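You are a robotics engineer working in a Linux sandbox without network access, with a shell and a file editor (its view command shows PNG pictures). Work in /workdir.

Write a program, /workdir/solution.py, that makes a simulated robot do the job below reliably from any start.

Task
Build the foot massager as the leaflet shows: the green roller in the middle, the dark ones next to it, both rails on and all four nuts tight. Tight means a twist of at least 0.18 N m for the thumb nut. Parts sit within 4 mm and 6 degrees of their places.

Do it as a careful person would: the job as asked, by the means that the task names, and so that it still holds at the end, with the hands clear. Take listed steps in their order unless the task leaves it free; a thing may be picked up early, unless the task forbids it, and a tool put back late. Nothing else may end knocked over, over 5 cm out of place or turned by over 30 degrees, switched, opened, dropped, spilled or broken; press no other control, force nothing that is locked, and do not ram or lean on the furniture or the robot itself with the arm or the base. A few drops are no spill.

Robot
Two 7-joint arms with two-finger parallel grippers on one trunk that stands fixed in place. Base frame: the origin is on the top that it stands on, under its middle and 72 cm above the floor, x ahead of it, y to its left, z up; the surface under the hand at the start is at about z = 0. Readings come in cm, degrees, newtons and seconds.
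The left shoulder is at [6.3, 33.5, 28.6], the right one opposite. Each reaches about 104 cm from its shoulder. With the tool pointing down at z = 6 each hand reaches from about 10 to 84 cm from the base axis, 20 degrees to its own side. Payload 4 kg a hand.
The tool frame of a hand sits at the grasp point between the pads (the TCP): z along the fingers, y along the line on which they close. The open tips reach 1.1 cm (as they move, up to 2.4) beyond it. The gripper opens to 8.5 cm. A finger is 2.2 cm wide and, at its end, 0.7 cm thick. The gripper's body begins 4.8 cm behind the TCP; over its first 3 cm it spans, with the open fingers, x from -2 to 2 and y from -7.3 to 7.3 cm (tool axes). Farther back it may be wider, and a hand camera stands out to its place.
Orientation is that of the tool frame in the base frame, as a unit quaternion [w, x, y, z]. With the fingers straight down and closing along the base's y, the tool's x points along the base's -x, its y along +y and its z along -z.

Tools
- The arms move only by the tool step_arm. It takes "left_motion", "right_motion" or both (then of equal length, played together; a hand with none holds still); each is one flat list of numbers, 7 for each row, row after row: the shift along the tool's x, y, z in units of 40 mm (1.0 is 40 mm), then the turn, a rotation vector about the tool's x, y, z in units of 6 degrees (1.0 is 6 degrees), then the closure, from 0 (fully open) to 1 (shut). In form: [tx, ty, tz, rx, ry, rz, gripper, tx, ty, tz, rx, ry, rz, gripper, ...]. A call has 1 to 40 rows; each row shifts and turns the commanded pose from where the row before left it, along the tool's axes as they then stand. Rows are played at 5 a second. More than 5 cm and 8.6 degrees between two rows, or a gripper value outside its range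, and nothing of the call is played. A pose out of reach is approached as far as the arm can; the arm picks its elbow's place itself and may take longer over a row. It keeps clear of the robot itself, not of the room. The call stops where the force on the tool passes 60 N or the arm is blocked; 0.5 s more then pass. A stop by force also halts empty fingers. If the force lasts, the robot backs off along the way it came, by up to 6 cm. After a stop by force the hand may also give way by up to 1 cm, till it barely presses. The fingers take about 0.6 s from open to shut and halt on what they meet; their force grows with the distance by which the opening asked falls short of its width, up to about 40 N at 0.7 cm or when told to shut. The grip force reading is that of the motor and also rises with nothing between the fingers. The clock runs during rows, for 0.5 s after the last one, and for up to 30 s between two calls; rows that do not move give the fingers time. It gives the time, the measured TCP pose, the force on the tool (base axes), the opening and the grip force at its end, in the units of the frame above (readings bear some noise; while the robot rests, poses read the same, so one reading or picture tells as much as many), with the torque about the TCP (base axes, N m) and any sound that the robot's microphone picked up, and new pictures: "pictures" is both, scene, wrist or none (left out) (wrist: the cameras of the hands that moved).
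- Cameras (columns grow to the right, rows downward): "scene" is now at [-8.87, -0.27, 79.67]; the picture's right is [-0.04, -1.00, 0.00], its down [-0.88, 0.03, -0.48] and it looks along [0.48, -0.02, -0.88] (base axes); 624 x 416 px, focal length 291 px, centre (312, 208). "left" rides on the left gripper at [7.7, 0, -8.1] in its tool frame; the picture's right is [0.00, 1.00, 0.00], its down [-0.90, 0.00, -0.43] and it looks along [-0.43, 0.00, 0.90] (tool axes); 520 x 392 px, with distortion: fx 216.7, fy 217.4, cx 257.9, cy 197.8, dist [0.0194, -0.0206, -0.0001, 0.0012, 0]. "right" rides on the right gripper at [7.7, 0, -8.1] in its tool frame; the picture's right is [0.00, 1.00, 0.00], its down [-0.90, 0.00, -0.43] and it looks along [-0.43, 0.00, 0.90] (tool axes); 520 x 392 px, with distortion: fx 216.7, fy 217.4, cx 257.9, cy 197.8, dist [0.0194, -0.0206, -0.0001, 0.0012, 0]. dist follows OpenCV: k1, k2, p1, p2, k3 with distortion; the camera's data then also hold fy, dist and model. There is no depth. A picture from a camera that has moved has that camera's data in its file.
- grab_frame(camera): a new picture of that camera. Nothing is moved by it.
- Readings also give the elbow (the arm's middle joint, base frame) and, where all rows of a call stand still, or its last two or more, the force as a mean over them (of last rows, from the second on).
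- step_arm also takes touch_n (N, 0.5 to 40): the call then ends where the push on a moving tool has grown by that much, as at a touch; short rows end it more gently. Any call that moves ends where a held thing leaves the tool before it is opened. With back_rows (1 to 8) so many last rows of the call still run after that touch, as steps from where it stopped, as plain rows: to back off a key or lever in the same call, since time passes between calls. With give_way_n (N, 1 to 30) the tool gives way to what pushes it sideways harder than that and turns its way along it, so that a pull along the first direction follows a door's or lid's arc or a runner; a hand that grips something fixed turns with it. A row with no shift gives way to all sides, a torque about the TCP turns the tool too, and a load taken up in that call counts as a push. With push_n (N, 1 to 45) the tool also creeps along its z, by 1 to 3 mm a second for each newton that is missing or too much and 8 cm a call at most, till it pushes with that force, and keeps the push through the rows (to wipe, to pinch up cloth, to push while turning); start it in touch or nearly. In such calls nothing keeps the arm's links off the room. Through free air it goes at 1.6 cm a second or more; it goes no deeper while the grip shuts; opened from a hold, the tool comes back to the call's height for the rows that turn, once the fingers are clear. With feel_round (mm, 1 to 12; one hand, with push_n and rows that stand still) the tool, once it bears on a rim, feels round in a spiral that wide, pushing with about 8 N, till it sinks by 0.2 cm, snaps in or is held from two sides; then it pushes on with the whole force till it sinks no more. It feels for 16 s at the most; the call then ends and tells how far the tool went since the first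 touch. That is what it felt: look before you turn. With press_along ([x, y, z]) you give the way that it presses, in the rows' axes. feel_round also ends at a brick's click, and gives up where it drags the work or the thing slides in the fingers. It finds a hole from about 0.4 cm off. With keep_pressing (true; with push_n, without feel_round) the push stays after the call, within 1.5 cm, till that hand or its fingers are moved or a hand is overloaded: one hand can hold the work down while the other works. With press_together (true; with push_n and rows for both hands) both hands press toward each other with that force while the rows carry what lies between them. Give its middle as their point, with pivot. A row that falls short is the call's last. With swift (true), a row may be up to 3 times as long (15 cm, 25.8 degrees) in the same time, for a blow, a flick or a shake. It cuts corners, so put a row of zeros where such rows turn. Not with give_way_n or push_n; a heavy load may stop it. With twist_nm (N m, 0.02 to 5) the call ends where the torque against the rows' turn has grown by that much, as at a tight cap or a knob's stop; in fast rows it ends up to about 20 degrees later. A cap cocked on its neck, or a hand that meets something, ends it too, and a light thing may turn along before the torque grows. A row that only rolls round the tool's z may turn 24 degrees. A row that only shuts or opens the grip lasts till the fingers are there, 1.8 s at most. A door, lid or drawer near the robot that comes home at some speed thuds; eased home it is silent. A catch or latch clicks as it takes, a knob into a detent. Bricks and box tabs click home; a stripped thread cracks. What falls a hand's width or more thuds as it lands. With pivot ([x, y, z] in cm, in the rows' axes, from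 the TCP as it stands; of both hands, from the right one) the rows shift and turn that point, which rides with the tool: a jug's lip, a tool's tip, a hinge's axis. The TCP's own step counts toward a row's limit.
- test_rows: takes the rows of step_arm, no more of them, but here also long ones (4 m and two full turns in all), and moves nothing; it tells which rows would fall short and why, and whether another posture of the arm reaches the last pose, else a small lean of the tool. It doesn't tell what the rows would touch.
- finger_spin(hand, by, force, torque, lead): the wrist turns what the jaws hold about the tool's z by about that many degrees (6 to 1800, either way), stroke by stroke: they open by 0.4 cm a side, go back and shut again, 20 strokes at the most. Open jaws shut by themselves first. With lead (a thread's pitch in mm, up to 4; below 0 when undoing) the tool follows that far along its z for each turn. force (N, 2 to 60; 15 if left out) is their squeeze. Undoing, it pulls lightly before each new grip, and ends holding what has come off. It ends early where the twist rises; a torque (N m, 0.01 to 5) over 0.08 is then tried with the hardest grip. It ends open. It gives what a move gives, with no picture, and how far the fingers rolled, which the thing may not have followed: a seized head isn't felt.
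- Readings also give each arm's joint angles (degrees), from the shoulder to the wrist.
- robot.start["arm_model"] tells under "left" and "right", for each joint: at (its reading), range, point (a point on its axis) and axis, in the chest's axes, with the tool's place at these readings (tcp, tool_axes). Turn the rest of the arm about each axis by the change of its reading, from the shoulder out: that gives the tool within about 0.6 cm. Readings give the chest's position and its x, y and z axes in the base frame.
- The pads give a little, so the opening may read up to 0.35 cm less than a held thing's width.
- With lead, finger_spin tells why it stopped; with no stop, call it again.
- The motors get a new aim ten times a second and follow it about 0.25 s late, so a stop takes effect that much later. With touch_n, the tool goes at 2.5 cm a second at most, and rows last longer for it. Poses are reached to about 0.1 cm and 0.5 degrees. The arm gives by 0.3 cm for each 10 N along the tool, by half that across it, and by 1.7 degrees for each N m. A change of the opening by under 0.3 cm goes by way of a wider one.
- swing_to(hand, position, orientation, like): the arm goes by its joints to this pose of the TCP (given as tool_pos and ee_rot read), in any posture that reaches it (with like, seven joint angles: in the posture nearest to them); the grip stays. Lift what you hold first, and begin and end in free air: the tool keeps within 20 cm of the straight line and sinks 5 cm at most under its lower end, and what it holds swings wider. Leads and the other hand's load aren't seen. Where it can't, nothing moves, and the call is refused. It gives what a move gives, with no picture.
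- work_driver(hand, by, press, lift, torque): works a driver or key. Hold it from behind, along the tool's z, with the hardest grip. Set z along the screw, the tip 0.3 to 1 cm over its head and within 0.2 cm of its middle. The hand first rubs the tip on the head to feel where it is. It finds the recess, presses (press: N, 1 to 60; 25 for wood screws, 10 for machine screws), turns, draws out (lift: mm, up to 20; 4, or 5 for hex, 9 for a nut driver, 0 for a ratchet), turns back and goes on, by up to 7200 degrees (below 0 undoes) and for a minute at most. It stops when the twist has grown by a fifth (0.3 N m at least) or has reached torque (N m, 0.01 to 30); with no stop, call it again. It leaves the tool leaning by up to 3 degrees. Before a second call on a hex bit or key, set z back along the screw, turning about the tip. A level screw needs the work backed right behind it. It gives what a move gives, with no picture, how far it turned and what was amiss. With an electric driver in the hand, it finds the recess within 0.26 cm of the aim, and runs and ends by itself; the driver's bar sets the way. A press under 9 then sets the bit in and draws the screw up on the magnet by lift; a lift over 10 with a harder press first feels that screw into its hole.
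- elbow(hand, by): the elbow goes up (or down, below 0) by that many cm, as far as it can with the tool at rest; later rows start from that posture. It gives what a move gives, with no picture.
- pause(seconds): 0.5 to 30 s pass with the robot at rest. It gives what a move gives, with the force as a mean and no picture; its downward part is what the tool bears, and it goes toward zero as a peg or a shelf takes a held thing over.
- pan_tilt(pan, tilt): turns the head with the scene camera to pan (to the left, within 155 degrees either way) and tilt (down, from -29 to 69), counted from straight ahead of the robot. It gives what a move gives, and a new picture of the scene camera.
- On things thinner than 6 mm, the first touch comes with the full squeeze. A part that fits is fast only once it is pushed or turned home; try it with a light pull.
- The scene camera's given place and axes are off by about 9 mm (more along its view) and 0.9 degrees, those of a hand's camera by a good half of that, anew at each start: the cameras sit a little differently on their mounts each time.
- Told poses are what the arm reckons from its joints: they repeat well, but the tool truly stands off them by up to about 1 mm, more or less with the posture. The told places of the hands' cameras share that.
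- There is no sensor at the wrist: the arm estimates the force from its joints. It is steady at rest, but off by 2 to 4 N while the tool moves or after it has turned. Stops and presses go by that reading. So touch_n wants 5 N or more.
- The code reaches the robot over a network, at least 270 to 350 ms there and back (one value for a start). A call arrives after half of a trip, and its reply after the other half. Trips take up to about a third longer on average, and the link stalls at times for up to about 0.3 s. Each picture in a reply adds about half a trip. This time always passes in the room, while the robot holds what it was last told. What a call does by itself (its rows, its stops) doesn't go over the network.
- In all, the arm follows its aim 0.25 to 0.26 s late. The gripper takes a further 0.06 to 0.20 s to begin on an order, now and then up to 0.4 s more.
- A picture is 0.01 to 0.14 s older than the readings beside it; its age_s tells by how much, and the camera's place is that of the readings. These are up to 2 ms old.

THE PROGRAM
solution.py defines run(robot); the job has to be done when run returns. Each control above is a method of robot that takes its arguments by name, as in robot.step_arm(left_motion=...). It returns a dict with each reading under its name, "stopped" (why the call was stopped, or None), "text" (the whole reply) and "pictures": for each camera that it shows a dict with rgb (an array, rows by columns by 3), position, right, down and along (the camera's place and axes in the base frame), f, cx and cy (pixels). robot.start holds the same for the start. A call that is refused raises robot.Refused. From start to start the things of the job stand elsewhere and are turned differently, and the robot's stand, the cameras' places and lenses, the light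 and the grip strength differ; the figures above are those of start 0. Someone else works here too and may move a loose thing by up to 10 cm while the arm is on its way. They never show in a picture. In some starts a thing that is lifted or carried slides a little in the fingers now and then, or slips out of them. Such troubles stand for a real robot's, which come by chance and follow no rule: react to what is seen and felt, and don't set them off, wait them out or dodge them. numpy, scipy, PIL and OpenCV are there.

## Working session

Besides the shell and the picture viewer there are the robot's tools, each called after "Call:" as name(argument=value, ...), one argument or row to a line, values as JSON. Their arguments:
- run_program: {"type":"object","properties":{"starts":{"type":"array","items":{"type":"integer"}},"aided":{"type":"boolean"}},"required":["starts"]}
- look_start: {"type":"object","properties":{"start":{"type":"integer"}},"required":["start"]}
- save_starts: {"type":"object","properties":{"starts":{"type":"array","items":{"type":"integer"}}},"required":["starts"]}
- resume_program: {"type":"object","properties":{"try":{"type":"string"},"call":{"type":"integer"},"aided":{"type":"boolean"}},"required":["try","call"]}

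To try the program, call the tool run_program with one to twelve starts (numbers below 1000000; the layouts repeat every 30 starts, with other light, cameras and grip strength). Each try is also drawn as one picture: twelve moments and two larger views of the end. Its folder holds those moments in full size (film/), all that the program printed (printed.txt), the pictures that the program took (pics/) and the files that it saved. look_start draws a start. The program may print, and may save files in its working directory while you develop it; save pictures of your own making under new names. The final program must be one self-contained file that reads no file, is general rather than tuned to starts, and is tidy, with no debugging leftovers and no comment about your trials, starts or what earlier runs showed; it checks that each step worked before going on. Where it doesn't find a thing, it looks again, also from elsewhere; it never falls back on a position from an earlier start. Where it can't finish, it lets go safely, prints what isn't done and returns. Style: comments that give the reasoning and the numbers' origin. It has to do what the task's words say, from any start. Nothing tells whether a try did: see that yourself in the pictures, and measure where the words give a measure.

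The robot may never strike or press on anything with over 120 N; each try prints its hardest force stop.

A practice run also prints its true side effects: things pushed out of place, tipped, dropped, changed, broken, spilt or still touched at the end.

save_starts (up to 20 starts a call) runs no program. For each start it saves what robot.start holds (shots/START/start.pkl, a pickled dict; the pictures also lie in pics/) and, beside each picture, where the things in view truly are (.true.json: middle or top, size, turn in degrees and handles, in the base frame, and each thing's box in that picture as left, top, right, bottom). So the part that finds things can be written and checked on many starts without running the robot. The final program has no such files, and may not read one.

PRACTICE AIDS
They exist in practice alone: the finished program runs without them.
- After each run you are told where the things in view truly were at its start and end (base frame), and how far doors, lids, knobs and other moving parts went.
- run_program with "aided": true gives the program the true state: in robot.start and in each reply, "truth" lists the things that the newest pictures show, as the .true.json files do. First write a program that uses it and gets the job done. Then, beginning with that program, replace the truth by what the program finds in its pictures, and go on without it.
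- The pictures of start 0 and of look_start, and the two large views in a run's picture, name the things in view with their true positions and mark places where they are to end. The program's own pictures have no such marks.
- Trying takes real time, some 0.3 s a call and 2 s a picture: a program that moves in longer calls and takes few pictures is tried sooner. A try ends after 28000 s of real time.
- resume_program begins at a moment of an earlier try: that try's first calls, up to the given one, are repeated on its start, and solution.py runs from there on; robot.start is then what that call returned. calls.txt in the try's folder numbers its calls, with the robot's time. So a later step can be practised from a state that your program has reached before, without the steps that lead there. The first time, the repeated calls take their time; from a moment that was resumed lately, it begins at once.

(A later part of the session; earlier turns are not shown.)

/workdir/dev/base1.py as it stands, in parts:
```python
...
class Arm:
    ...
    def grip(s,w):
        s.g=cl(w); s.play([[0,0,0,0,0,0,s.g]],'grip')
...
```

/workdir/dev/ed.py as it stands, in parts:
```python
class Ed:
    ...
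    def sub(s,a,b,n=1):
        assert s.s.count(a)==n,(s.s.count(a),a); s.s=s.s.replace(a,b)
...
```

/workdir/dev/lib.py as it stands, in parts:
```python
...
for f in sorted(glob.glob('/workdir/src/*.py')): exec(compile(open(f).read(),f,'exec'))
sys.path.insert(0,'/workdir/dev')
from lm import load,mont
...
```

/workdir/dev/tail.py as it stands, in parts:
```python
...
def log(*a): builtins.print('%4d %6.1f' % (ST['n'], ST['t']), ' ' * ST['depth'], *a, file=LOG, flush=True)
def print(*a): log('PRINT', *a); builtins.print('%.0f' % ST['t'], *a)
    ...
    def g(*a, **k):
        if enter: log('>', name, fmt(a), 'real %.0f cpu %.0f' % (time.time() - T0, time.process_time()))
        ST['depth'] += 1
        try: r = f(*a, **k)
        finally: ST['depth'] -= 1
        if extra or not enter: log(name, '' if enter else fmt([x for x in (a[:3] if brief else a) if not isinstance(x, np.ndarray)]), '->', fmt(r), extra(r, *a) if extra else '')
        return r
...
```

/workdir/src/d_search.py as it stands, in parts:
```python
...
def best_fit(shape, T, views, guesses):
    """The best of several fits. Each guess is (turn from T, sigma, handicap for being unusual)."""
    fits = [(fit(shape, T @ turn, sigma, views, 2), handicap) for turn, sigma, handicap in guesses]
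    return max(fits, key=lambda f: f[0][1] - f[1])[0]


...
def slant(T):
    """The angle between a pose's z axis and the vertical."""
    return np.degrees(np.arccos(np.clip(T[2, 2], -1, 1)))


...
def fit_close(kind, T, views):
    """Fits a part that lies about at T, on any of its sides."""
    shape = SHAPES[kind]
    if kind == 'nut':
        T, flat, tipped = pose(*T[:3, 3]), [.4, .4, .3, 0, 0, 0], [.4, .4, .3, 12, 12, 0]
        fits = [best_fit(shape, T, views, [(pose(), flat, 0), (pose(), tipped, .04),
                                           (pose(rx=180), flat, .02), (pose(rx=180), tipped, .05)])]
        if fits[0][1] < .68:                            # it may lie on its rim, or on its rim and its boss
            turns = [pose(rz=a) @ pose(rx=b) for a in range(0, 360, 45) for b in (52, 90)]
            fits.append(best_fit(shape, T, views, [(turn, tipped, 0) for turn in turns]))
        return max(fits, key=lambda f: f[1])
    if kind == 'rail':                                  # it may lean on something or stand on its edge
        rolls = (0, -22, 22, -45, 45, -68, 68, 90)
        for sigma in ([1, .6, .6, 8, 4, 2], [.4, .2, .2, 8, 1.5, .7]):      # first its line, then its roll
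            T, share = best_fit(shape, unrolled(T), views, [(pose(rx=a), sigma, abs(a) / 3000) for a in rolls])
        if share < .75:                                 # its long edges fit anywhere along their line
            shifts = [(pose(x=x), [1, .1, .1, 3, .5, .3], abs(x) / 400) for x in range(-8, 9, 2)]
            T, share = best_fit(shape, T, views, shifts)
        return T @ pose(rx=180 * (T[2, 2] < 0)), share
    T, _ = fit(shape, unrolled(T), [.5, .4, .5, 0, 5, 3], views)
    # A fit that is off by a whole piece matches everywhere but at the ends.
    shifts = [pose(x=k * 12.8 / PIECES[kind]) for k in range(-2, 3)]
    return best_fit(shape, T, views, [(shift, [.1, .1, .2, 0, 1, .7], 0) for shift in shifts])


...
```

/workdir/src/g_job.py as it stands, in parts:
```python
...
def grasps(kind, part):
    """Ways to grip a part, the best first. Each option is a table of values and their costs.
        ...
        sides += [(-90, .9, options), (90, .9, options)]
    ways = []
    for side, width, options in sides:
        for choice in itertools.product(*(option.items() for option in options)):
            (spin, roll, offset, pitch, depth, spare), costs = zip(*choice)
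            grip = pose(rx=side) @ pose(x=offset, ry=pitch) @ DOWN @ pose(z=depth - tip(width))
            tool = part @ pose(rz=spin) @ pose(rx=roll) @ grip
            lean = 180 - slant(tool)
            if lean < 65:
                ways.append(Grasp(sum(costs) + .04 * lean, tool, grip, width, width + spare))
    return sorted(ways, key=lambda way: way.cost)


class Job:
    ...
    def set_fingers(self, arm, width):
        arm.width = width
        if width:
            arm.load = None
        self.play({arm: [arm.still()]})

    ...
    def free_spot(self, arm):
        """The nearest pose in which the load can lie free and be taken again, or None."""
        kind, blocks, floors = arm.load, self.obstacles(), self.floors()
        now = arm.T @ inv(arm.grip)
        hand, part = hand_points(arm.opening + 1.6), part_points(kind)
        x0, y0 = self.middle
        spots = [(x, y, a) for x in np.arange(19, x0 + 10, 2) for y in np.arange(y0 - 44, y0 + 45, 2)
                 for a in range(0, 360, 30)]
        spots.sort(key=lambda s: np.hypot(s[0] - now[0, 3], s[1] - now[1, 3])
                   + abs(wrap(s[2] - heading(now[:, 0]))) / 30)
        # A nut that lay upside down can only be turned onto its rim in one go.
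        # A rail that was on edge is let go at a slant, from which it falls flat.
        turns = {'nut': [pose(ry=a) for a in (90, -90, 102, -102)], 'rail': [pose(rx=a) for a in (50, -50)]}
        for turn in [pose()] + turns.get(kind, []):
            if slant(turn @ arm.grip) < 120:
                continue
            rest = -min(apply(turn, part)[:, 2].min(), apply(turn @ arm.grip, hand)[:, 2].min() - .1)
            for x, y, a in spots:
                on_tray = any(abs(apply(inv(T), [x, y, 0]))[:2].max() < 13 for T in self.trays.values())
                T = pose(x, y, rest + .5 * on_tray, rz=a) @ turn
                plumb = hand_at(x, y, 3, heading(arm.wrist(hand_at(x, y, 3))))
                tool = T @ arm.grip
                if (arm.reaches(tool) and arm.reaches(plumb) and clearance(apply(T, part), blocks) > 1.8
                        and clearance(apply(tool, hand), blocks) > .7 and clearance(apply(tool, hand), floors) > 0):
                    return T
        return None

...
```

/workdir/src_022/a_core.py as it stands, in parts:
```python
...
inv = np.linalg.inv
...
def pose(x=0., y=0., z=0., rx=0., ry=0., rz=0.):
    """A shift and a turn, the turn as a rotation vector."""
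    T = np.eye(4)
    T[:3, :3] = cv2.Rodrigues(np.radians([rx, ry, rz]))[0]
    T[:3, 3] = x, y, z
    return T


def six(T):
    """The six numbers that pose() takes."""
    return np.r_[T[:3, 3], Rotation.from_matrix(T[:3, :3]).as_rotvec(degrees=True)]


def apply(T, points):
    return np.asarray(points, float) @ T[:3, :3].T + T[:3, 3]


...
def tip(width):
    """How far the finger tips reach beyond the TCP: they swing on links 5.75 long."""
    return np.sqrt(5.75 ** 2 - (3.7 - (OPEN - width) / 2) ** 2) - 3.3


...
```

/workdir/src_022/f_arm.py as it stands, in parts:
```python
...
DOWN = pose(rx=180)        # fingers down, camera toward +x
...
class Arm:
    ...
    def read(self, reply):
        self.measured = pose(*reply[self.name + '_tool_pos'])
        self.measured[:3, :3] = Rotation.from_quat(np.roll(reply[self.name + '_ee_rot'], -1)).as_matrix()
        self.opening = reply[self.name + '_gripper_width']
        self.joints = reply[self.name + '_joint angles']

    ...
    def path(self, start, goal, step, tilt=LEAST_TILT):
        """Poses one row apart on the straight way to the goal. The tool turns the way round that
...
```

Call:
run_program(
  starts=[129,153,161,169,130,147],
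  aided=true,
)

```text
start 129: the program ran to its end; ended at 893 s after 295 calls; force stops 0; side effects: none; picture: runs/025_start129/film.png
truly, at the start (base frame, cm): massager frame middle [28.5, 0.0, 3.5], turned -90.0 degrees; ribbed roller middle [35.0, 34.4, 2.9], turned -90.0 degrees; toothed roller middle [35.0, 28.2, 2.9], turned -90.0 degrees; ribbed roller middle [35.0, 22.0, 2.9], turned -90.0 degrees; cover rail middle [31.0, 41.5, 2.2], turned 0.0 degrees; toothed roller middle [35.0, -22.0, 2.9], turned -90.0 degrees; jade roller middle [35.0, -28.2, 2.9], turned -90.0 degrees; cover rail middle [36.6, -35.3, 1.3], turned 179.0 degrees; thumb nut middle [21.0, 23.0, 1.4], turned -90.0 degrees; thumb nut middle [21.0, 31.0, 1.4], turned -90.0 degrees; thumb nut middle [26.9, -17.0, 0.9], turned 141.0 degrees; thumb nut middle [20.7, -25.8, 1.4], turned 79.0 degrees; odds and ends drawer middle [62.7, -13.8, 30.4], slid to 0.0 (shut 0.0, open 9.0); coat buttons drawer middle [62.7, 13.8, 37.0], slid to 0.0 (shut 0.0, open 9.0); flat batteries drawer middle [62.7, 13.8, 30.4], slid to 0.0 (shut 0.0, open 9.0); spare batteries drawer middle [62.7, -13.8, 37.0], slid to 0.0 (shut 0.0, open 9.0)
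truly, at the end (base frame, cm): massager frame middle [28.5, 0.0, 3.5], turned -90.0 degrees; ribbed roller middle [28.6, 5.6, 4.0], turned -90.0 degrees; toothed roller middle [28.6, 11.2, 4.0], turned -90.0 degrees; ribbed roller middle [28.6, -5.6, 4.0], turned -90.0 degrees; cover rail middle [36.0, 0.0, 5.3], turned -90.0 degrees; toothed roller middle [28.6, -11.2, 4.0], turned -90.0 degrees; jade roller middle [28.6, 0.0, 4.0], turned -90.0 degrees; cover rail middle [21.1, 0.0, 5.3], turned -90.0 degrees; thumb nut middle [21.1, -8.4, 7.2], turned -83.0 degrees; thumb nut middle [21.1, 8.4, 7.2], turned -69.0 degrees; thumb nut middle [35.9, -8.4, 7.2], turned 52.0 degrees; thumb nut middle [35.9, 8.4, 7.2], turned 32.0 degrees; odds and ends drawer middle [62.7, -13.8, 30.4], slid to 0.0 (shut 0.0, open 9.0); flat batteries drawer middle [62.7, 13.8, 30.4], slid to 0.0 (shut 0.0, open 9.0); spare batteries drawer middle [62.7, -13.8, 37.0], slid to 0.0 (shut 0.0, open 9.0); coat buttons drawer middle [62.7, 13.8, 37.0], slid to 0.0 (shut 0.0, open 9.0)
truly, parts that move: odds and ends drawer slides from 0 (shut) to 90 (open) mm: 0 at the start, 0 to 0 on the way, 0 at the end; coat buttons drawer slides from 0 (shut) to 90 (open) mm: 0 at the start, 0 to 0 on the way, 0 at the end; flat batteries drawer slides from 0 (shut) to 90 (open) mm: 0 at the start, 0 to 0 on the way, 0 at the end; spare batteries drawer slides from 0 (shut) to 90 (open) mm: 0 at the start, 0 to 0 on the way, 0 at the end; spare pegs drawer slides from 0 (shut) to 90 (open) mm: 0 at the start, 0 to 0 on the way, 0 at the end; rubber bands drawer slides from 0 (shut) to 90 (open) mm: 0 at the start, 0 to 0 on the way, 0 at the end; hose washers drawer slides from 0 (shut) to 90 (open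) mm: 0 at the start, 0 to 0 on the way, 0 at the end
150 Trying again: the ribbed slipped out of the fingers.
511 Trying again: the nut slipped out of the fingers.
710 Trying again: the nut cannot be put in place with this grip.
762 Trying again: the nut slipped out of the fingers.
892 The foot massager is built.

start 153: the program ran to its end; ended at 1080 s after 327 calls; force stops 0; side effects: none; picture: runs/025_start153/film.png
truly, at the start (base frame, cm): massager frame middle [27.1, -0.6, 3.5], turned -82.0 degrees; ribbed roller middle [35.0, 34.4, 2.9], turned -90.0 degrees; toothed roller middle [35.0, 28.2, 2.9], turned -90.0 degrees; ribbed roller middle [35.0, 22.0, 2.9], turned -90.0 degrees; cover rail middle [24.5, 43.3, 1.8], turned 173.0 degrees; toothed roller middle [35.0, -22.0, 2.9], turned -90.0 degrees; jade roller middle [35.0, -28.2, 2.9], turned -90.0 degrees; cover rail middle [29.4, -48.6, 1.1], turned 161.0 degrees; thumb nut middle [21.0, 23.0, 1.4], turned -90.0 degrees; thumb nut middle [21.0, 31.0, 1.4], turned -90.0 degrees; thumb nut middle [18.7, -22.4, 1.4], turned -11.0 degrees; thumb nut middle [25.2, -34.8, 1.4], turned -11.0 degrees; odds and ends drawer middle [62.7, -13.8, 30.4], slid to 0.0 (shut 0.0, open 9.0); rubber bands drawer middle [62.7, -4.6, 30.4], slid to 0.0 (shut 0.0, open 9.0); spare batteries drawer middle [62.7, -13.8, 37.0], slid to 0.0 (shut 0.0, open 9.0); coat buttons drawer middle [62.7, 13.8, 37.0], slid to 0.0 (shut 0.0, open 9.0)
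truly, at the end (base frame, cm): massager frame middle [27.0, -0.5, 3.5], turned -82.0 degrees; ribbed roller middle [26.3, 5.0, 4.0], turned -82.0 degrees; toothed roller middle [25.5, 10.5, 4.0], turned -82.0 degrees; ribbed roller middle [27.9, -6.0, 4.0], turned -82.0 degrees; cover rail middle [19.7, -1.7, 5.3], turned 98.0 degrees; toothed roller middle [28.7, -11.6, 4.0], turned -82.0 degrees; jade roller middle [27.1, -0.5, 4.0], turned -82.0 degrees; cover rail middle [34.4, 0.6, 5.3], turned -82.0 degrees; thumb nut middle [18.5, 6.7, 7.2], turned -161.0 degrees; thumb nut middle [35.6, -7.8, 7.2], turned -60.0 degrees; thumb nut middle [33.1, 8.8, 7.2], turned -16.0 degrees; thumb nut middle [20.9, -9.9, 7.2], turned -6.0 degrees; flat batteries drawer middle [62.7, 13.8, 30.4], slid to 0.0 (shut 0.0, open 9.0); coat buttons drawer middle [62.7, 13.8, 37.0], slid to 0.0 (shut 0.0, open 9.0); odds and ends drawer middle [62.7, -13.8, 30.4], slid to 0.0 (shut 0.0, open 9.0); spare batteries drawer middle [62.7, -13.8, 37.0], slid to 0.0 (shut 0.0, open 9.0)
truly, parts that move: odds and ends drawer slides from 0 (shut) to 90 (open) mm: 0 at the start, 0 to 0 on the way, 0 at the end; rubber bands drawer slides from 0 (shut) to 90 (open) mm: 0 at the start, 0 to 0 on the way, 0 at the end; spare batteries drawer slides from 0 (shut) to 90 (open) mm: 0 at the start, 0 to 0 on the way, 0 at the end; coat buttons drawer slides from 0 (shut) to 90 (open) mm: 0 at the start, 0 to 0 on the way, 0 at the end; flat batteries drawer slides from 0 (shut) to 90 (open) mm: 0 at the start, 0 to 0 on the way, 0 at the end; spare pegs drawer slides from 0 (shut) to 90 (open) mm: 0 at the start, 0 to 0 on the way, 0 at the end; hose washers drawer slides from 0 (shut) to 90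 (open) mm: 0 at the start, 0 to 0 on the way, 0 at the end
80 Trying again: the jade slipped out of the fingers.
423 Trying again: the rail slipped out of the fingers.
533 Trying again: the nut slipped out of the fingers.
580 Trying again: the nut slipped out of the fingers.
660 Trying again: the fingers met something on their way to the nut.
714 Trying again: the right arm stopped: out of reach.
836 Trying again: the nut is not where it seemed to be.
1080 The foot massager is built.

start 161: the program ran to its end; ended at 2020 s after 384 calls; force stops 0; side effects: none; picture: runs/025_start161/film.png
truly, at the start (base frame, cm): massager frame middle [28.4, -0.2, 3.5], turned -64.0 degrees; ribbed roller middle [35.0, 34.4, 2.9], turned -90.0 degrees; toothed roller middle [35.0, 28.2, 2.9], turned -90.0 degrees; ribbed roller middle [35.0, 22.0, 2.9], turned -90.0 degrees; cover rail middle [31.0, 41.5, 2.2], turned 0.0 degrees; toothed roller middle [35.0, -22.0, 2.9], turned -90.0 degrees; jade roller middle [35.0, -28.2, 2.9], turned -90.0 degrees; cover rail middle [27.9, -49.3, 1.1], turned -25.0 degrees; thumb nut middle [21.0, 23.0, 1.4], turned -90.0 degrees; thumb nut middle [21.0, 31.0, 1.4], turned -90.0 degrees; thumb nut middle [18.6, -25.0, 1.4], turned -54.0 degrees; thumb nut middle [25.7, -34.6, 1.4], turned 81.0 degrees; coat buttons drawer middle [62.7, 13.8, 37.0], slid to 0.0 (shut 0.0, open 9.0); flat batteries drawer middle [62.7, 13.8, 30.4], slid to 0.0 (shut 0.0, open 9.0); rubber bands drawer middle [62.7, -4.6, 30.4], slid to 0.0 (shut 0.0, open 9.0); hose washers drawer middle [62.7, -4.6, 37.0], slid to 0.0 (shut 0.0, open 9.0)
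truly, at the end (base frame, cm): massager frame middle [28.5, -0.1, 3.5], turned -64.0 degrees; ribbed roller middle [26.1, 4.9, 4.0], turned -64.0 degrees; toothed roller middle [23.7, 10.0, 4.0], turned -64.0 degrees; ribbed roller middle [30.9, -5.1, 4.0], turned -64.0 degrees; cover rail middle [21.8, -3.4, 5.3], turned -65.0 degrees; toothed roller middle [33.4, -10.2, 4.0], turned -64.0 degrees; jade roller middle [28.5, -0.1, 4.0], turned -64.0 degrees; cover rail middle [35.2, 3.0, 5.3], turned 116.0 degrees; thumb nut middle [25.4, -10.9, 7.2], turned -131.0 degrees; thumb nut middle [31.5, 10.6, 7.2], turned -41.0 degrees; thumb nut middle [38.8, -4.5, 7.2], turned -57.0 degrees; thumb nut middle [35.6, -6.0, 4.6], turned 92.0 degrees; flat batteries drawer middle [62.7, 13.8, 30.4], slid to 0.0 (shut 0.0, open 9.0); odds and ends drawer middle [62.7, -13.8, 30.4], slid to 0.0 (shut 0.0, open 9.0); coat buttons drawer middle [62.7, 13.8, 37.0], slid to 0.0 (shut 0.0, open 9.0); spare batteries drawer middle [62.7, -13.8, 37.0], slid to 0.0 (shut 0.0, open 9.0)
truly, parts that move: coat buttons drawer slides from 0 (shut) to 90 (open) mm: 0 at the start, 0 to 0 on the way, 0 at the end; flat batteries drawer slides from 0 (shut) to 90 (open) mm: 0 at the start, 0 to 0 on the way, 0 at the end; rubber bands drawer slides from 0 (shut) to 90 (open) mm: 0 at the start, 0 to 0 on the way, 0 at the end; hose washers drawer slides from 0 (shut) to 90 (open) mm: 0 at the start, 0 to 0 on the way, 0 at the end; odds and ends drawer slides from 0 (shut) to 90 (open) mm: 0 at the start, 0 to 0 on the way, 0 at the end; spare batteries drawer slides from 0 (shut) to 90 (open) mm: 0 at the start, 0 to 0 on the way, 0 at the end; spare pegs drawer slides from 0 (shut)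 to 90 (open) mm: 0 at the start, 0 to 0 on the way, 0 at the end
268 Trying again: the rail slipped out of the fingers.
409 Trying again: the rail slipped out of the fingers.
529 Trying again: the nut slipped out of the fingers.
594 Trying again: there is no room for the fingers round the nut.
867 Trying again: there is no room for the fingers round the nut.
978 Trying again: there is no room for the fingers round the nut.
1089 Trying again: there is no room for the fingers round the nut.
1202 Trying again: there is no room for the fingers round the nut.
1354 Trying again: there is no room for the fingers round the nut.
1508 Trying again: there is no room for the fingers round the nut.
1637 Trying again: there is no room for the fingers round the nut.
1752 Trying again: there is no room for the fingers round the nut.
1867 Trying again: there is no room for the fingers round the nut.
1989 Trying again: there is no room for the fingers round the nut.
2020 Not done: put on and tighten a nut.

start 169: the program ran to its end; ended at 845 s after 291 calls; force stops 0; side effects: none; picture: runs/025_start169/film.png
truly, at the start (base frame, cm): massager frame middle [31.8, -0.9, 3.5], turned -111.0 degrees; ribbed roller middle [40.0, 34.4, 2.9], turned -90.0 degrees; toothed roller middle [40.0, 28.2, 2.9], turned -90.0 degrees; ribbed roller middle [40.0, 22.0, 2.9], turned -90.0 degrees; cover rail middle [36.0, 41.5, 2.2], turned 0.0 degrees; toothed roller middle [40.0, -22.0, 2.9], turned -90.0 degrees; jade roller middle [46.2, -34.7, 2.6], turned -53.0 degrees; cover rail middle [41.2, -46.8, 0.5], turned 178.0 degrees; thumb nut middle [23.2, 20.7, 1.4], turned 135.0 degrees; thumb nut middle [26.0, 31.0, 1.4], turned -90.0 degrees; thumb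 nut middle [25.4, -25.0, 1.4], turned 75.0 degrees; thumb nut middle [31.3, -40.4, 1.4], turned 72.0 degrees; odds and ends drawer middle [67.7, -13.8, 30.4], slid to 0.0 (shut 0.0, open 9.0); rubber bands drawer middle [67.7, -4.6, 30.4], slid to 0.0 (shut 0.0, open 9.0); flat batteries drawer middle [67.7, 13.8, 30.4], slid to 0.0 (shut 0.0, open 9.0); green roller tray middle [36.0, 31.5, 1.6], turned -90.0 degrees
truly, at the end (base frame, cm): massager frame middle [31.8, -0.9, 3.5], turned -110.0 degrees; ribbed roller middle [33.8, 4.3, 4.0], turned -110.0 degrees; toothed roller middle [35.8, 9.6, 4.0], turned -111.0 degrees; ribbed roller middle [29.9, -6.1, 4.0], turned -111.0 degrees; cover rail middle [38.8, -3.5, 5.3], turned -110.0 degrees; toothed roller middle [27.9, -11.4, 4.0], turned -110.0 degrees; jade roller middle [31.8, -0.9, 4.0], turned -111.0 degrees; cover rail middle [24.9, 1.7, 5.3], turned -111.0 degrees; thumb nut middle [41.7, 4.4, 7.2], turned 46.0 degrees; thumb nut middle [27.8, 9.6, 7.2], turned -139.0 degrees; thumb nut middle [35.8, -11.4, 7.2], turned 47.0 degrees; thumb nut middle [21.9, -6.2, 7.2], turned 66.0 degrees; green roller tray middle [36.0, 31.5, 1.6], turned -90.0 degrees; green spares tray middle [36.0, -31.5, 1.6], turned -90.0 degrees; flat batteries drawer middle [67.7, 13.8, 30.4], slid to 0.0 (shut 0.0, open 9.0); odds and ends drawer middle [67.7, -13.8, 30.4], slid to 0.0 (shut 0.0, open 9.0)
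truly, parts that move: odds and ends drawer slides from 0 (shut) to 90 (open) mm: 0 at the start, 0 to 0 on the way, 0 at the end; rubber bands drawer slides from 0 (shut) to 90 (open) mm: 0 at the start, 0 to 0 on the way, 0 at the end; flat batteries drawer slides from 0 (shut) to 90 (open) mm: 0 at the start, 0 to 0 on the way, 0 at the end; spare pegs drawer slides from 0 (shut) to 90 (open) mm: 0 at the start, 0 to 0 on the way, 0 at the end; coat buttons drawer slides from 0 (shut) to 90 (open) mm: 0 at the start, 0 to 0 on the way, 0 at the end
86 Trying again: the jade slipped out of the fingers.
256 Trying again: the toothed slipped out of the fingers.
338 Trying again: the rail slipped out of the fingers.
564 Trying again: the nut slipped out of the fingers.
676 Trying again: the nut slipped out of the fingers.
844 The foot massager is built.

start 130: the program ran to its end; ended at 831 s after 284 calls; force stops 0; side effects: none; picture: runs/025_start130/film.png
truly, at the start (base frame, cm): massager frame middle [27.1, -1.6, 3.5], turned -103.0 degrees; ribbed roller middle [35.0, 34.4, 2.9], turned -90.0 degrees; toothed roller middle [35.0, 28.2, 2.9], turned -90.0 degrees; ribbed roller middle [35.0, 22.0, 2.9], turned -90.0 degrees; cover rail middle [31.0, 41.5, 2.2], turned 0.0 degrees; toothed roller middle [35.0, -22.0, 2.9], turned -90.0 degrees; jade roller middle [35.0, -28.2, 2.9], turned -90.0 degrees; cover rail middle [28.7, -50.9, 1.1], turned 34.0 degrees; thumb nut middle [21.0, 23.0, 1.4], turned -90.0 degrees; thumb nut middle [21.0, 31.0, 1.4], turned -90.0 degrees; thumb nut middle [21.0, -23.0, 1.4], turned -90.0 degrees; thumb nut middle [24.6, -35.3, 1.4], turned 13.0 degrees; odds and ends drawer middle [62.7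, -13.8, 30.4], slid to 0.0 (shut 0.0, open 9.0); rubber bands drawer middle [62.7, -4.6, 30.4], slid to 0.0 (shut 0.0, open 9.0); spare batteries drawer middle [62.7, -13.8, 37.0], slid to 0.0 (shut 0.0, open 9.0); hose washers drawer middle [62.7, -4.6, 37.0], slid to 0.0 (shut 0.0, open 9.0)
truly, at the end (base frame, cm): massager frame middle [27.2, -1.6, 3.5], turned -102.0 degrees; ribbed roller middle [28.4, 3.8, 4.0], turned -102.0 degrees; toothed roller middle [29.6, 9.3, 4.0], turned -102.0 degrees; ribbed roller middle [26.0, -7.1, 4.0], turned -102.0 degrees; cover rail middle [34.5, -3.2, 5.3], turned -102.0 degrees; toothed roller middle [24.8, -12.6, 4.0], turned -102.0 degrees; jade roller middle [27.2, -1.7, 4.0], turned -102.0 degrees; cover rail middle [19.9, -0.1, 5.3], turned 77.0 degrees; thumb nut middle [21.7, 8.2, 7.2], turned -127.0 degrees; thumb nut middle [18.1, -8.2, 7.2], turned -81.0 degrees; thumb nut middle [36.2, 5.0, 7.2], turned 10.0 degrees; thumb nut middle [32.6, -11.4, 7.2], turned 57.0 degrees; flat batteries drawer middle [62.7, 13.8, 30.4], slid to 0.0 (shut 0.0, open 9.0); coat buttons drawer middle [62.7, 13.8, 37.0], slid to 0.0 (shut 0.0, open 9.0); odds and ends drawer middle [62.7, -13.8, 30.4], slid to 0.0 (shut 0.0, open 9.0); spare batteries drawer middle [62.7, -13.8, 37.0], slid to 0.0 (shut 0.0, open 9.0)
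truly, parts that move: odds and ends drawer slides from 0 (shut) to 90 (open) mm: 0 at the start, 0 to 0 on the way, 0 at the end; rubber bands drawer slides from 0 (shut) to 90 (open) mm: 0 at the start, 0 to 0 on the way, 0 at the end; spare batteries drawer slides from 0 (shut) to 90 (open) mm: 0 at the start, 0 to 0 on the way, 0 at the end; hose washers drawer slides from 0 (shut) to 90 (open) mm: 0 at the start, 0 to 0 on the way, 0 at the end; flat batteries drawer slides from 0 (shut) to 90 (open) mm: 0 at the start, 0 to 0 on the way, 0 at the end; coat buttons drawer slides from 0 (shut) to 90 (open) mm: 0 at the start, 0 to 0 on the way, 0 at the end; spare pegs drawer slides from 0 (shut) to 90 (open) mm: 0 at the start, 0 to 0 on the way, 0 at the end; tap washers drawer slides from 0 (shut) to 90 (open) mm: 0 at the start, 0 to 0 on the way, 0 at the end
216 Trying again: the toothed slipped out of the fingers.
453 Trying again: the rail slipped out of the fingers.
549 Trying again: the nut slipped out of the fingers.
621 Trying again: the nut slipped out of the fingers.
727 Trying again: the fingers did not close on the nut as they should.
831 The foot massager is built.

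start 147: the program ran to its end; ended at 1897 s after 431 calls; force stops 0; side effects: none; picture: runs/025_start147/film.png
truly, at the start (base frame, cm): massager frame middle [27.1, 8.1, 3.5], turned -91.0 degrees; ribbed roller middle [35.0, 44.4, 2.9], turned -90.0 degrees; toothed roller middle [35.0, 38.2, 2.9], turned -90.0 degrees; ribbed roller middle [35.0, 32.0, 2.9], turned -90.0 degrees; cover rail middle [33.1, 56.5, 0.5], turned -179.0 degrees; toothed roller middle [35.0, -12.0, 2.9], turned -90.0 degrees; jade roller middle [35.0, -18.2, 2.9], turned -90.0 degrees; cover rail middle [38.7, -34.3, 1.6], turned -3.0 degrees; thumb nut middle [21.0, 33.0, 1.4], turned -90.0 degrees; thumb nut middle [21.0, 41.0, 1.4], turned -90.0 degrees; thumb nut middle [20.4, -10.6, 1.4], turned -39.0 degrees; thumb nut middle [27.4, -24.9, 1.4], turned -147.0 degrees; odds and ends drawer middle [62.7, -3.8, 30.4], slid to 0.0 (shut 0.0, open 9.0); flat batteries drawer middle [62.7, 23.8, 30.4], slid to 0.0 (shut 0.0, open 9.0); foot massager leaflet middle [56.6, 12.7, 13.3], turned -91.0 degrees; spare pegs drawer middle [62.7, 14.6, 30.4], slid to 0.0 (shut 0.0, open 9.0)
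truly, at the end (base frame, cm): massager frame middle [26.0, 9.0, 3.5], turned -97.0 degrees; ribbed roller middle [26.7, 14.5, 4.0], turned -97.0 degrees; toothed roller middle [27.4, 20.1, 4.0], turned 83.0 degrees; ribbed roller middle [25.4, 3.4, 4.0], turned -97.0 degrees; cover rail middle [18.6, 9.9, 5.3], turned 83.0 degrees; toothed roller middle [24.6, -2.1, 4.0], turned -97.0 degrees; jade roller middle [26.1, 8.9, 4.0], turned -97.0 degrees; cover rail middle [33.4, 8.0, 5.3], turned 83.0 degrees; thumb nut middle [19.6, 18.2, 7.2], turned -97.0 degrees; thumb nut middle [34.3, 16.5, 7.2], turned -118.0 degrees; thumb nut middle [32.3, -0.2, 7.2], turned -135.0 degrees; thumb nut middle [17.7, -6.2, 1.2], turned -26.0 degrees; flat batteries drawer middle [62.7, 23.8, 30.4], slid to 0.0 (shut 0.0, open 9.0); coat buttons drawer middle [62.7, 23.8, 37.0], slid to 0.0 (shut 0.0, open 9.0); odds and ends drawer middle [62.7, -3.8, 30.4], slid to 0.0 (shut 0.0, open 9.0); spare batteries drawer middle [62.7, -3.8, 37.0], slid to 0.0 (shut 0.0, open 9.0)
truly, parts that move: odds and ends drawer slides from 0 (shut) to 90 (open) mm: 0 at the start, 0 to 0 on the way, 0 at the end; flat batteries drawer slides from 0 (shut) to 90 (open) mm: 0 at the start, 0 to 0 on the way, 0 at the end; spare pegs drawer slides from 0 (shut) to 90 (open) mm: 0 at the start, 0 to 0 on the way, 0 at the end; coat buttons drawer slides from 0 (shut) to 90 (open) mm: 0 at the start, 0 to 0 on the way, 0 at the end; tap washers drawer slides from 0 (shut) to 90 (open) mm: 0 at the start, 0 to 0 on the way, 0 at the end; spare batteries drawer slides from 0 (shut) to 90 (open) mm: 0 at the start, 0 to 0 on the way, 0 at the end
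194 Trying again: the toothed slipped out of the fingers.
306 Trying again: the rail slipped out of the fingers.
346 Trying again: the rail slipped out of the fingers.
621 Trying again: the nut slipped out of the fingers.
681 Trying again: the fingers did not close on the nut as they should.
871 Trying again: the nut slipped out of the fingers.
1165 Trying again: the nut slipped out of the fingers.
1252 Trying again: the fingers did not close on the nut as they should.
1364 Trying again: the right arm stopped: out of reach.
1442 Trying again: the fingers did not close on the nut as they should.
1510 Trying again: the fingers did not close on the nut as they should.
1581 Trying again: the right arm stopped: out of reach.
1707 Trying again: the fingers did not close on the nut as they should.
1799 Trying again: the fingers did not close on the nut as they should.
1887 Trying again: the fingers did not close on the nut as they should.
1896 Not done: put on and tighten a nut.
```

```bash
cd /workdir && F='fit_loose\|PRINT\|put_down\|free_spot\|feel \|set_fingers.* 0\]\|FELL\|> drag'; awk '$2>=620' runs/025_start147/log.txt | awk '/ plan \[/{p=$0;next} /feel \[/{ if (p) print p; p="" } {print}' | grep "$F\| plan" | grep -v "0.25\] ->" | sed 's/\[\[[-1 ]*\]\( \[[-1 ]*\]\)*\]//; s/\[v[0-9v ]*\]//' | cut -c6-150 | head -90
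```

```text
 621.4    FELL <18.61 -4.94 11.64 f-0.7 l6> TRUE [12.9, -0.2, 1.2] y158.0 t90
 621.4  PRINT Trying again: the nut slipped out of the fingers.
 651.0   fit_loose [nut ] -> <12.91 -0.23 1.08 h155.7 s91.8> TRUE [12.9, -0.2, 1.2] y158.0 t90
 664.9   fit_loose [nut ] -> <12.98 -0.22 1.26 h154.7 s89.3> TRUE [12.9, -0.2, 1.2] y158.0 t90
 664.9   plan [ nut  [left]] -> 17.8 left <12.96 -0.25 4.17 f-115.3 l1> grip[ 2.9  0.   0.   0.  90.   0. ] w4.0 gap0.44 
 679.7   feel [ left] -> 0.00 <12.96 -0.25 4.17 f-115.3 l1> at <12.90 -0.22 4.16 f-115.1 l1>
 681.2   set_fingers [ left 0] -> None 0.0
 681.2  PRINT Trying again: the fingers did not close on the nut as they should.
 713.5   fit_loose [nut ] -> <12.90 -0.32 1.12 h152.8 s90.0> TRUE [12.9, -0.3, 1.2] y154.0 t90
 729.2   fit_loose [nut ] -> <12.93 -0.34 1.17 h152.8 s89.8> TRUE [12.9, -0.3, 1.2] y154.0 t90
 729.2   > drag [ nut <12.93 -0.34 1.17 h152.8 s89.8> 19.9 left <12.93 -0.34 2.78 f-117.2 l0> grip[ 1.6  0.   0.   0.  90.   0. ] w3.3 gap0.25] r
 729.2   plan [ nut  [left]] -> 19.9 left <12.93 -0.34 2.78 f-117.2 l0> grip[ 1.6  0.   0.   0.  90.   0. ] w3.3 gap0.25 
 745.6    feel [ left 0.30] -> 0.71 <12.93 -0.34 4.10 f-117.2 l0> at <12.92 -0.36 4.81 f-117.1 l0>
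 767.3   fit_loose [nut ] -> <21.10 41.07 1.43 h-0.0 s0.0> TRUE [21.0, 41.0, 1.4] y-90.0 t0
 767.3   plan [ nut  [left]] -> 4.7 left <21.67 41.39 3.43 f30.0 l18> grip[ 0.7  0.   2.  -0.  18.   0. ] w4.0 gap0.70 
 772.6   feel [ left] -> 0.00 <21.67 41.39 3.43 f30.0 l18> at <21.75 41.39 3.40 f29.8 l18>
 774.2   set_fingers [ left 0] -> None 2.48
 809.0   fit_loose [nut ] -> <21.06 32.98 1.40 h-0.0 s0.0> TRUE [21.0, 33.0, 1.4] y-90.0 t0
 809.0   plan [ nut  [left]] -> 4.4 left <21.92 32.98 3.32 f-0.0 l24> grip[ 0.9  0.   1.9 -0.  24.   0. ] w4.0 gap0.58 
 814.6   feel [ left] -> 0.00 <21.92 32.98 3.32 f-0.0 l24> at <21.90 32.95 3.31 f-0.1 l24>
 816.1   set_fingers [ left 0] -> None 2.59
 851.8   fit_loose [nut ] -> <12.45 0.45 1.15 h149.0 s91.1> TRUE [12.5, 0.5, 1.2] y153.0 t90
 851.8   plan [ nut  [right]] -> 16.2 right <12.26 1.37 3.55 f56.8 l24> grip[ -2.5   0.    0.7  -0.  -72.   -0. ] w4.0 gap0.83 
 862.5   feel [ right] -> 0.00 <12.26 1.37 3.55 f56.8 l24> at <12.31 1.31 3.49 f56.7 l24>
 864.0   set_fingers [ right 0] -> None 2.55
 865.7   > put_down [ right] real 951 cpu 229
 867.4    free_spot [ right] -> <33.00 -11.85 1.80 h-30.0 s90.0> 
 870.9  PRINT Trying again: the nut slipped out of the fingers.
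 910.3   fit_loose [nut ] -> <15.70 -2.39 1.23 h117.3 s90.7> TRUE [15.7, -2.4, 1.2] y-65.0 t90
 931.5   fit_loose [nut ] -> <15.73 -2.41 1.31 h116.7 s89.0> TRUE [15.7, -2.4, 1.2] y-65.0 t90
 931.5   plan [ nut  [left]] -> 18.4 left <15.26 -2.05 3.33 f27.3 l16> grip[ -2.1   0.   -0.2  -0.  -96.   -0. ] w4.0 gap0.46 
 949.3   feel [ left] -> 0.00 <15.26 -2.05 3.33 f27.3 l16> at <15.30 -2.02 3.32 f27.2 l16>
 950.8   set_fingers [ left 0] -> None 2.48
 952.5   > put_down [ left] real 1066 cpu 276
 954.2    free_spot [ left] -> <21.00 -15.85 1.80 h-90.0 s90.0> 
 962.0    feel [ left 0.40] -> 0.28 <20.98 -15.61 3.78 f-90.1 l6> at <21.02 -15.65 4.06 f-90.0 l6>
 984.6   fit_loose [nut ] -> <21.35 -15.68 1.55 h0.6 s90.5> TRUE [21.3, -15.7, 1.7] y-179.0 t90
 991.3   fit_loose [nut ] -> <21.37 -15.71 1.66 h0.6 s90.7> TRUE [21.3, -15.7, 1.7] y-179.0 t90
 991.3   plan [ nut  [left]] -> 17.5 left <21.38 -16.18 3.71 f-89.4 l13> grip[ -2.1   0.    0.4   0.  -78.    0. ] w4.0 gap1.03 
1002.9   feel [ left] -> 0.00 <21.38 -16.18 3.71 f-89.4 l13> at <21.39 -16.12 3.71 f-89.4 l13>
1004.4   set_fingers [ left 0] -> None 2.42
1006.0   > put_down [ left] real 1126 cpu 294
1007.7    free_spot [ left] -> <23.00 -15.85 1.80 h150.0 s90.0> 
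1015.4    feel [ left 0.40] -> 0.00 <22.63 -15.64 3.69 f150.0 l12> at <22.64 -15.66 3.76 f149.8 l12>
1040.4   fit_loose [nut ] -> <22.57 -15.45 1.11 h-124.8 s64.7> TRUE [22.9, -15.8, 1.7] y60.0 t90
1052.5   fit_loose [nut ] -> <22.99 -15.77 1.56 h-122.2 s88.9> TRUE [22.9, -15.8, 1.7] y60.0 t90
1070.0   fit_loose [nut ] -> <23.00 -15.82 1.66 h-120.9 s90.9> TRUE [22.9, -15.8, 1.7] y60.0 t90
1070.0   > drag [ nut <23.00 -15.82 1.66 h-120.9 s90.9> 15.4 left <21.01 -15.95 3.62 f-42.4 l51> grip[ 2.3  0.   1.6  0.  48.  -0. ] w4.0 gap0.05
1070.0   plan [ nut  [left]] -> 15.4 left <21.01 -15.95 3.62 f-42.4 l51> grip[ 2.3  0.   1.6  0.  48.  -0. ] w4.0 gap0.05 
1087.3    feel [ left 0.30] -> 0.70 <23.00 -15.82 4.59 f-42.4 l0> at <23.00 -15.79 5.29 f-42.5 l0>
1101.8   fit_loose [nut ] -> <21.98 -16.83 1.74 h-0.3 s11.1> TRUE [22.3, -16.8, 1.7] y50.0 t90
1105.8   fit_loose [nut ] -> <22.34 -16.81 1.71 h-129.7 s82.0> TRUE [22.3, -16.8, 1.7] y50.0 t90
1115.0   fit_loose [nut ] -> <22.33 -16.83 1.62 h-126.5 s86.9> TRUE [22.3, -16.8, 1.7] y50.0 t90
1127.2   fit_loose [nut ] -> <22.41 -16.76 1.54 h-135.3 s90.3> TRUE [22.3, -16.8, 1.7] y50.0 t90
1127.2   plan [ nut  [left]] -> 10.6 left <21.69 -15.19 3.74 f-39.6 l44> grip[ 2.3  0.   1.6  0.  48.  -0. ] w4.0 gap0.59 
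1155.3   feel [ left] -> 0.00 <21.69 -15.19 3.74 f-39.6 l44> at <21.68 -15.19 3.72 f-39.3 l45>
1156.9   set_fingers [ left 0] -> None 2.48
1165.2    FELL <20.05 -7.80 11.17 f-1.3 l48> TRUE [17.9, -6.0, 1.2] y-25.0 t90
1165.2  PRINT Trying again: the nut slipped out of the fingers.
1201.7   fit_loose [nut ] -> <18.00 -6.01 1.13 h148.0 s87.0> TRUE [17.9, -6.0, 1.2] y-25.0 t90
1217.8   fit_loose [nut ] -> <17.90 -6.03 1.25 h157.5 s89.3> TRUE [17.9, -6.0, 1.2] y-25.0 t90
1232.0   fit_loose [nut ] -> <17.91 -6.03 1.25 h156.7 s88.7> TRUE [17.9, -6.0, 1.2] y-25.0 t90
1232.0   plan [ nut  [left]] -> 20.3 left <17.90 -6.10 4.15 f-113.3 l1> grip[ 2.9  0.   0.   0.  90.   0. ] w4.0 gap0.29 
1250.4   feel [ left] -> 0.00 <17.90 -6.10 4.15 f-113.3 l1> at <17.90 -6.09 4.10 f-113.4 l2>
1252.2   set_fingers [ left 0] -> None 0.0
1252.2  PRINT Trying again: the fingers did not close on the nut as they should.
1286.4   fit_loose [nut ] -> <18.44 -6.19 1.62 f-90.4 l62> TRUE [18.0, -6.3, 1.2] y-23.0 t90
1308.9   fit_loose [nut ] -> <17.84 -6.08 1.67 h-6.4 s63.2> TRUE [18.0, -6.3, 1.2] y-23.0 t90
1329.4   fit_loose [nut ] -> <18.29 -6.11 1.31 h-96.5 s105.1> TRUE [18.0, -6.3, 1.2] y-23.0 t90
1363.7  PRINT Trying again: the right arm stopped: out of reach.
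1400.3   fit_loose [nut ] -> <18.02 -6.16 1.11 h158.7 s83.5> TRUE [18.0, -6.3, 1.2] y-23.0 t90
1419.3   fit_loose [nut ] -> <18.03 -6.17 1.14 h159.2 s83.8> TRUE [18.0, -6.3, 1.2] y-23.0 t90
1419.3   > drag [ nut <18.03 -6.17 1.14 h159.2 s83.8> 23.4 left <17.19 -6.44 3.90 f-111.0 l18> grip[ 2.9  0.  -0.3 -0.  96.   0. ] w4.0 gap0.11] 
1419.3   plan [ nut  [left]] -> 23.4 left <17.19 -6.44 3.90 f-111.0 l18> grip[ 2.9  0.  -0.3 -0.  96.   0. ] w4.0 gap0.11 
1440.5   feel [ left] -> 0.00 <17.19 -6.44 3.90 f-111.0 l18> at <17.23 -6.44 3.90 f-110.9 l19>
1441.9   set_fingers [ left 0] -> None 1.96
1441.9  PRINT Trying again: the fingers did not close on the nut as they should.
1476.7   fit_loose [nut ] -> <17.85 -6.22 1.21 h156.5 s88.5> TRUE [17.7, -6.2, 1.2] y-21.0 t90
1491.1   fit_loose [nut ] -> <17.87 -6.25 1.22 h153.8 s89.2> TRUE [17.7, -6.2, 1.2] y-21.0 t90
1491.1   > drag [ nut <17.87 -6.25 1.22 h153.8 s89.2> 26.0 left <17.17 -5.95 4.03 f-116.3 l15> grip[ 2.9  0.   0.   0.  90.   0. ] w4.0 gap0.06] 
1491.1   plan [ nut  [left]] -> 26.0 left <17.17 -5.95 4.03 f-116.3 l15> grip[ 2.9  0.   0.   0.  90.   0. ] w4.0 gap0.06 
1508.3   feel [ left] -> 0.00 <17.17 -5.95 4.03 f-116.3 l15> at <17.18 -5.92 3.95 f-116.5 l15>
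1509.6   set_fingers [ left 0] -> None 1.96
1509.6  PRINT Trying again: the fingers did not close on the nut as they should.
1538.1   fit_loose [nut ] -> <17.37 -6.42 1.18 f0.0 l20> TRUE [17.3, -6.3, 1.2] y-26.0 t90
1554.1   fit_loose [nut ] -> <17.43 -6.27 0.80 h-124.1 s55.9> TRUE [17.3, -6.3, 1.2] y-26.0 t90
1581.3  PRINT Trying again: the right arm stopped: out of reach.
1611.7   fit_loose [nut ] -> <17.34 -6.36 1.14 h148.1 s78.2> TRUE [17.3, -6.3, 1.2] y-26.0 t90
1627.9   fit_loose [nut ] -> <17.56 -6.18 1.37 h-125.1 s43.3> TRUE [17.3, -6.3, 1.2] y-26.0 t90
1656.0   fit_loose [nut ] -> <17.27 -6.31 1.24 h157.4 s80.3> TRUE [17.3, -6.3, 1.2] y-26.0 t90
```

```bash
cd /workdir && cat > dev/grips.sh <<'EOF'
#!/bin/bash
# grips.sh RUN_startS t0 t1: the picks in that span
F='fit_loose\|PRINT\|put_down\|free_spot\|set_fingers.* 0\]\|FELL\|> drag\| plan\|CALL step'
awk -v a=$2 -v b=$3 '$2>=a&&$2<=b' /workdir/runs/$1/log.txt | awk '/ plan \[/{p=$0;next} /feel \[|PRINT/{ if (p) print p; p="" } {print}' | grep "$F" | sed 's/\[\[[-1 ]*\]\( \[[-1 ]*\]\)*\]//; s/\[v[0-9v ]*\]//' | cut -c6-${4:-150}
EOF
chmod +x dev/grips.sh; dev/grips.sh 025_start153 580 900 | head -30; echo; dev/grips.sh 025_start130 621 728 | tail -5; echo; for r in 022_start113 023_start121; do dev/grips.sh $r 0 2000 | grep -A1 "fit_loose \[nut.* t[1-9][0-9]" | grep plan; done
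```

```text
 580.0    FELL <33.79 6.96 11.91 f-48.3 l0> TRUE [38.1, 10.8, 1.2] y167.0 t90
 580.0  PRINT Trying again: the nut slipped out of the fingers.
 607.6   fit_loose [nut ] -> <37.94 10.73 0.98 h168.1 s89.1> TRUE [38.1, 10.8, 1.2] y167.0 t90
 620.6   fit_loose [nut ] -> <37.95 10.66 0.91 h162.4 s85.2> TRUE [38.1, 10.8, 1.2] y167.0 t90
 639.0   fit_loose [nut ] -> <38.01 10.67 1.09 h163.0 s85.5> TRUE [38.1, 10.8, 1.2] y167.0 t90
 639.0   plan [ nut  [left]] -> 8.8 left <38.51 12.41 2.60 f-107.6 l61> grip[ 1.4  0.   1.9 -0.  24.   0. ] w4.0 gap0.39 
 659.9  PRINT Trying again: the fingers met something on their way to the nut.
 699.1   fit_loose [nut ] -> <38.14 10.77 1.02 h168.8 s82.1> TRUE [38.1, 10.8, 1.2] y167.0 t90
 713.6   CALL step_arm {'pictures': 'wrist'} None {'right hand out of reach, approached as far as the arm can': 'row 5 (row 5: the arm would meet
 699.1   plan [ nut  [right]] -> 17.6 right <38.53 11.54 3.74 f79.7 l23> grip[ -2.6   0.    1.2   0.  -60.    0. ] w3.3 gap0.50 
 713.6  PRINT Trying again: the right arm stopped: out of reach.
 718.6    CALL step_arm {'pictures': 'wrist'} None {'left hand out of reach, approached as far as the arm can': 'row 3 (row 3: the arm would meet
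 725.0    CALL step_arm {'pictures': 'none'} None {'left hand out of reach, approached as far as the arm can': 'row 5 (row 5: the arm would meet 
 761.7   fit_loose [nut ] -> <38.16 10.85 0.78 h0.0 s13.2> TRUE [38.1, 10.8, 1.2] y167.0 t90
 766.9   fit_loose [nut ] -> <37.94 10.69 0.85 h167.7 s95.7> TRUE [38.1, 10.8, 1.2] y167.0 t90
 781.8   fit_loose [nut ] -> <37.99 10.69 1.03 h169.0 s93.6> TRUE [38.1, 10.8, 1.2] y167.0 t90
 781.8   plan [ nut  [left]] -> 11.2 left <38.89 12.29 3.14 f-95.8 l48> grip[ 2.3  0.   1.6  0.  48.  -0. ] w4.0 gap0.55 
 800.6   set_fingers [ left 0] -> None 2.57
 836.5   fit_loose [nut ] -> None TRUE [25.2, -34.8, 1.4] y-10.0 t0
 824.9   plan [ nut  [left right]] -> 4.7 left <18.73 -22.36 3.30 f-0.0 l7> grip[ 0.2  0.   2.1 -0.   6.  -0. ] w4.0 gap0.45 
 836.5  PRINT Trying again: the nut is not where it seemed to be.
 892.5   fit_loose [nut ] -> <18.49 -22.36 1.31 h-0.0 s0.0> TRUE [18.7, -22.4, 1.4] y-11.0 t0
 892.5   plan [ nut  [left]] -> 4.6 left <18.71 -22.36 3.40 f-0.0 l6> grip[ 0.2  0.   2.1 -0.   6.  -0. ] w4.0 gap0.47 
 899.7   set_fingers [ left 0] -> None 2.57

 689.9   set_fingers [ left 0] -> None 2.48
 719.1   fit_loose [nut ] -> <24.59 -35.33 1.43 h0.0 s0.0> TRUE [24.6, -35.3, 1.4] y13.0 t0
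 719.1   plan [ nut  [right]] -> 3.2 right <25.03 -35.33 3.49 f-0.0 l12> grip[ 0.4  0.   2.1 -0.  12.   0. ] w4.0 gap0.81 
 727.0   set_fingers [ right 0] -> None 0.0
 727.0  PRINT Trying again: the fingers did not close on the nut as they should.

1125.0   plan [ nut  [left]] -> 4.4 left <24.65 11.71 3.39 f-45.0 l19> grip[0.  0.  2.4 0.  0.  0. ] w4.0 gap0.27 
 534.2   plan [ nut  [left]] -> 6.6 left <19.55 -16.66 3.19 f-90.3 l4> grip[ 1.6  0.   1.4  0.  48.  -0. ] w4.0 gap0.55 
```

```bash
cd /workdir && cat > /tmp/e.py <<'EOF'
import sys; sys.path.insert(0,'/workdir/dev')
from ed import Ed
with Ed('src/d_search.py') as e:
    e.sub("""        T, flat, tipped = pose(*T[:3, 3]), [.4, .4, .3, 0, 0, 0], [.4, .4, .3, 12, 12, 0]
        fits = [best_fit(shape, T, views, [(pose(), flat, 0), (pose(), tipped, .04),
                                           (pose(rx=180), flat, .02), (pose(rx=180), tipped, .05)])]
""","""        flat, tipped = [.4, .4, .3, 0, 0, 0], [.4, .4, .3, 12, 12, 0]
        T, turn = pose(*T[:3, 3]), pose(*-T[:3, 3]) @ T
        guesses = [(pose(), flat, 0), (pose(), tipped, .04), (pose(rx=180), flat, .02), (pose(rx=180), tipped, .05)]
        fits = [best_fit(shape, T, views, guesses + [(turn, tipped, .04)] * int(slant(turn) > 30))]
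""")
with Ed('src/g_job.py') as e:
    e.sub("""            if lean < 65:
""","""            # Tips that end short of the middle of a nut's fluted grip would squeeze it out.
            if lean < 55 and (kind != 'nut' or apply(inv(grip), [0, 0, .4])[2] < tip(width) - .25):
""")
    e.sub("""        # A nut that lay upside down can only be turned onto its rim in one go.
        # A rail that was on edge is let go at a slant, from which it falls flat.
        turns = {'nut': [pose(ry=a) for a in (90, -90, 102, -102)], 'rail': [pose(rx=a) for a in (50, -50)]}
""","""        # A nut that fell over is stood up by stages: it also rests on rim and boss, and on its rim.
        # A rail that was on edge is let go at a slant, from which it falls flat.
        turns = {'nut': [pose(ry=s * a) for a in (52, 90, 102) for s in (1, -1)],
                 'rail': [pose(rx=a) for a in (50, -50)]}
""")
EOF
python /tmp/e.py; cat > /tmp/b.py <<'EOF'
exec(open('/workdir/dev/lib.py').read())
for name,T in (('up',pose(30,10,1.4)),('52',pose(30,10,1.1)@pose(rx=52)),('rim',pose(30,10,1.3)@pose(rx=90)),('inv',pose(30,10,.9)@pose(rx=180))):
    t=time.time(); g=grasps('nut',T); print(name,len(g),'%.1f s'%(time.time()-t),[ (round(w.cost,1),six(w.grip@inv(DOWN)).round(1)[[0,2,4]].tolist()) for w in g[:1]], sorted({abs(round(six(w.grip@inv(DOWN))[4])) for w in g}))
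EOF
python /tmp/b.py; ls runs/025_start147/state | sort -n | tr '\n' ' '; grep -n "STATE" runs/025_start147/log.txt | awk '$3>600&&$3<700'; dev/grips.sh 025_start130 727 800 | head -5
```

```text
up 1056 0.2 s [(np.float64(0.0), [0.0, 2.1, 0.0])] [0, 6, 12, 18, 24, 30]
52 2964 1.5 s [(np.float64(2.1), [0.0, 2.1, 0.0])] [0, 6, 12, 18, 24, 30, 36, 42, 48, 54, 60, 66, 72, 78, 84, 90, 96, 102]
rim 1108 1.4 s [(np.float64(6.0), [1.2, 1.7, 36.0])] [36, 42, 48, 54, 60, 66, 72, 78, 84, 90, 96, 102, 108, 114, 120, 126, 132, 138, 144]
inv 384 1.4 s [(np.float64(13.5), [1.2, -1.2, 126.0])] [126, 132, 138, 144]
1.pkl 9.pkl 26.pkl 40.pkl 54.pkl 63.pkl 77.pkl 91.pkl 101.pkl 112.pkl 128.pkl 130.pkl 186.pkl 188.pkl 208.pkl 218.pkl 230.pkl 257.pkl 273.pkl 284.pkl 337.pkl 350.pkl 360.pkl 371.pkl 382.pkl 391.pkl 404.pkl 418.pkl 267: 218  624.8  STATE
293: 230  685.1  STATE
 727.0   set_fingers [ right 0] -> None 0.0
 727.0  PRINT Trying again: the fingers did not close on the nut as they should.
 752.6   fit_loose [nut ] -> <24.34 -41.30 1.50 h-0.0 s0.0> TRUE [24.4, -41.2, 1.4] y10.0 t0
 752.6   plan [ nut  [right]] -> 4.4 right <24.56 -41.68 3.56 f-60.0 l12> grip[ 0.4  0.   2.1 -0.  12.   0. ] w4.0 gap0.50 
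 768.5   set_fingers [ right 0] -> None 2.42
```

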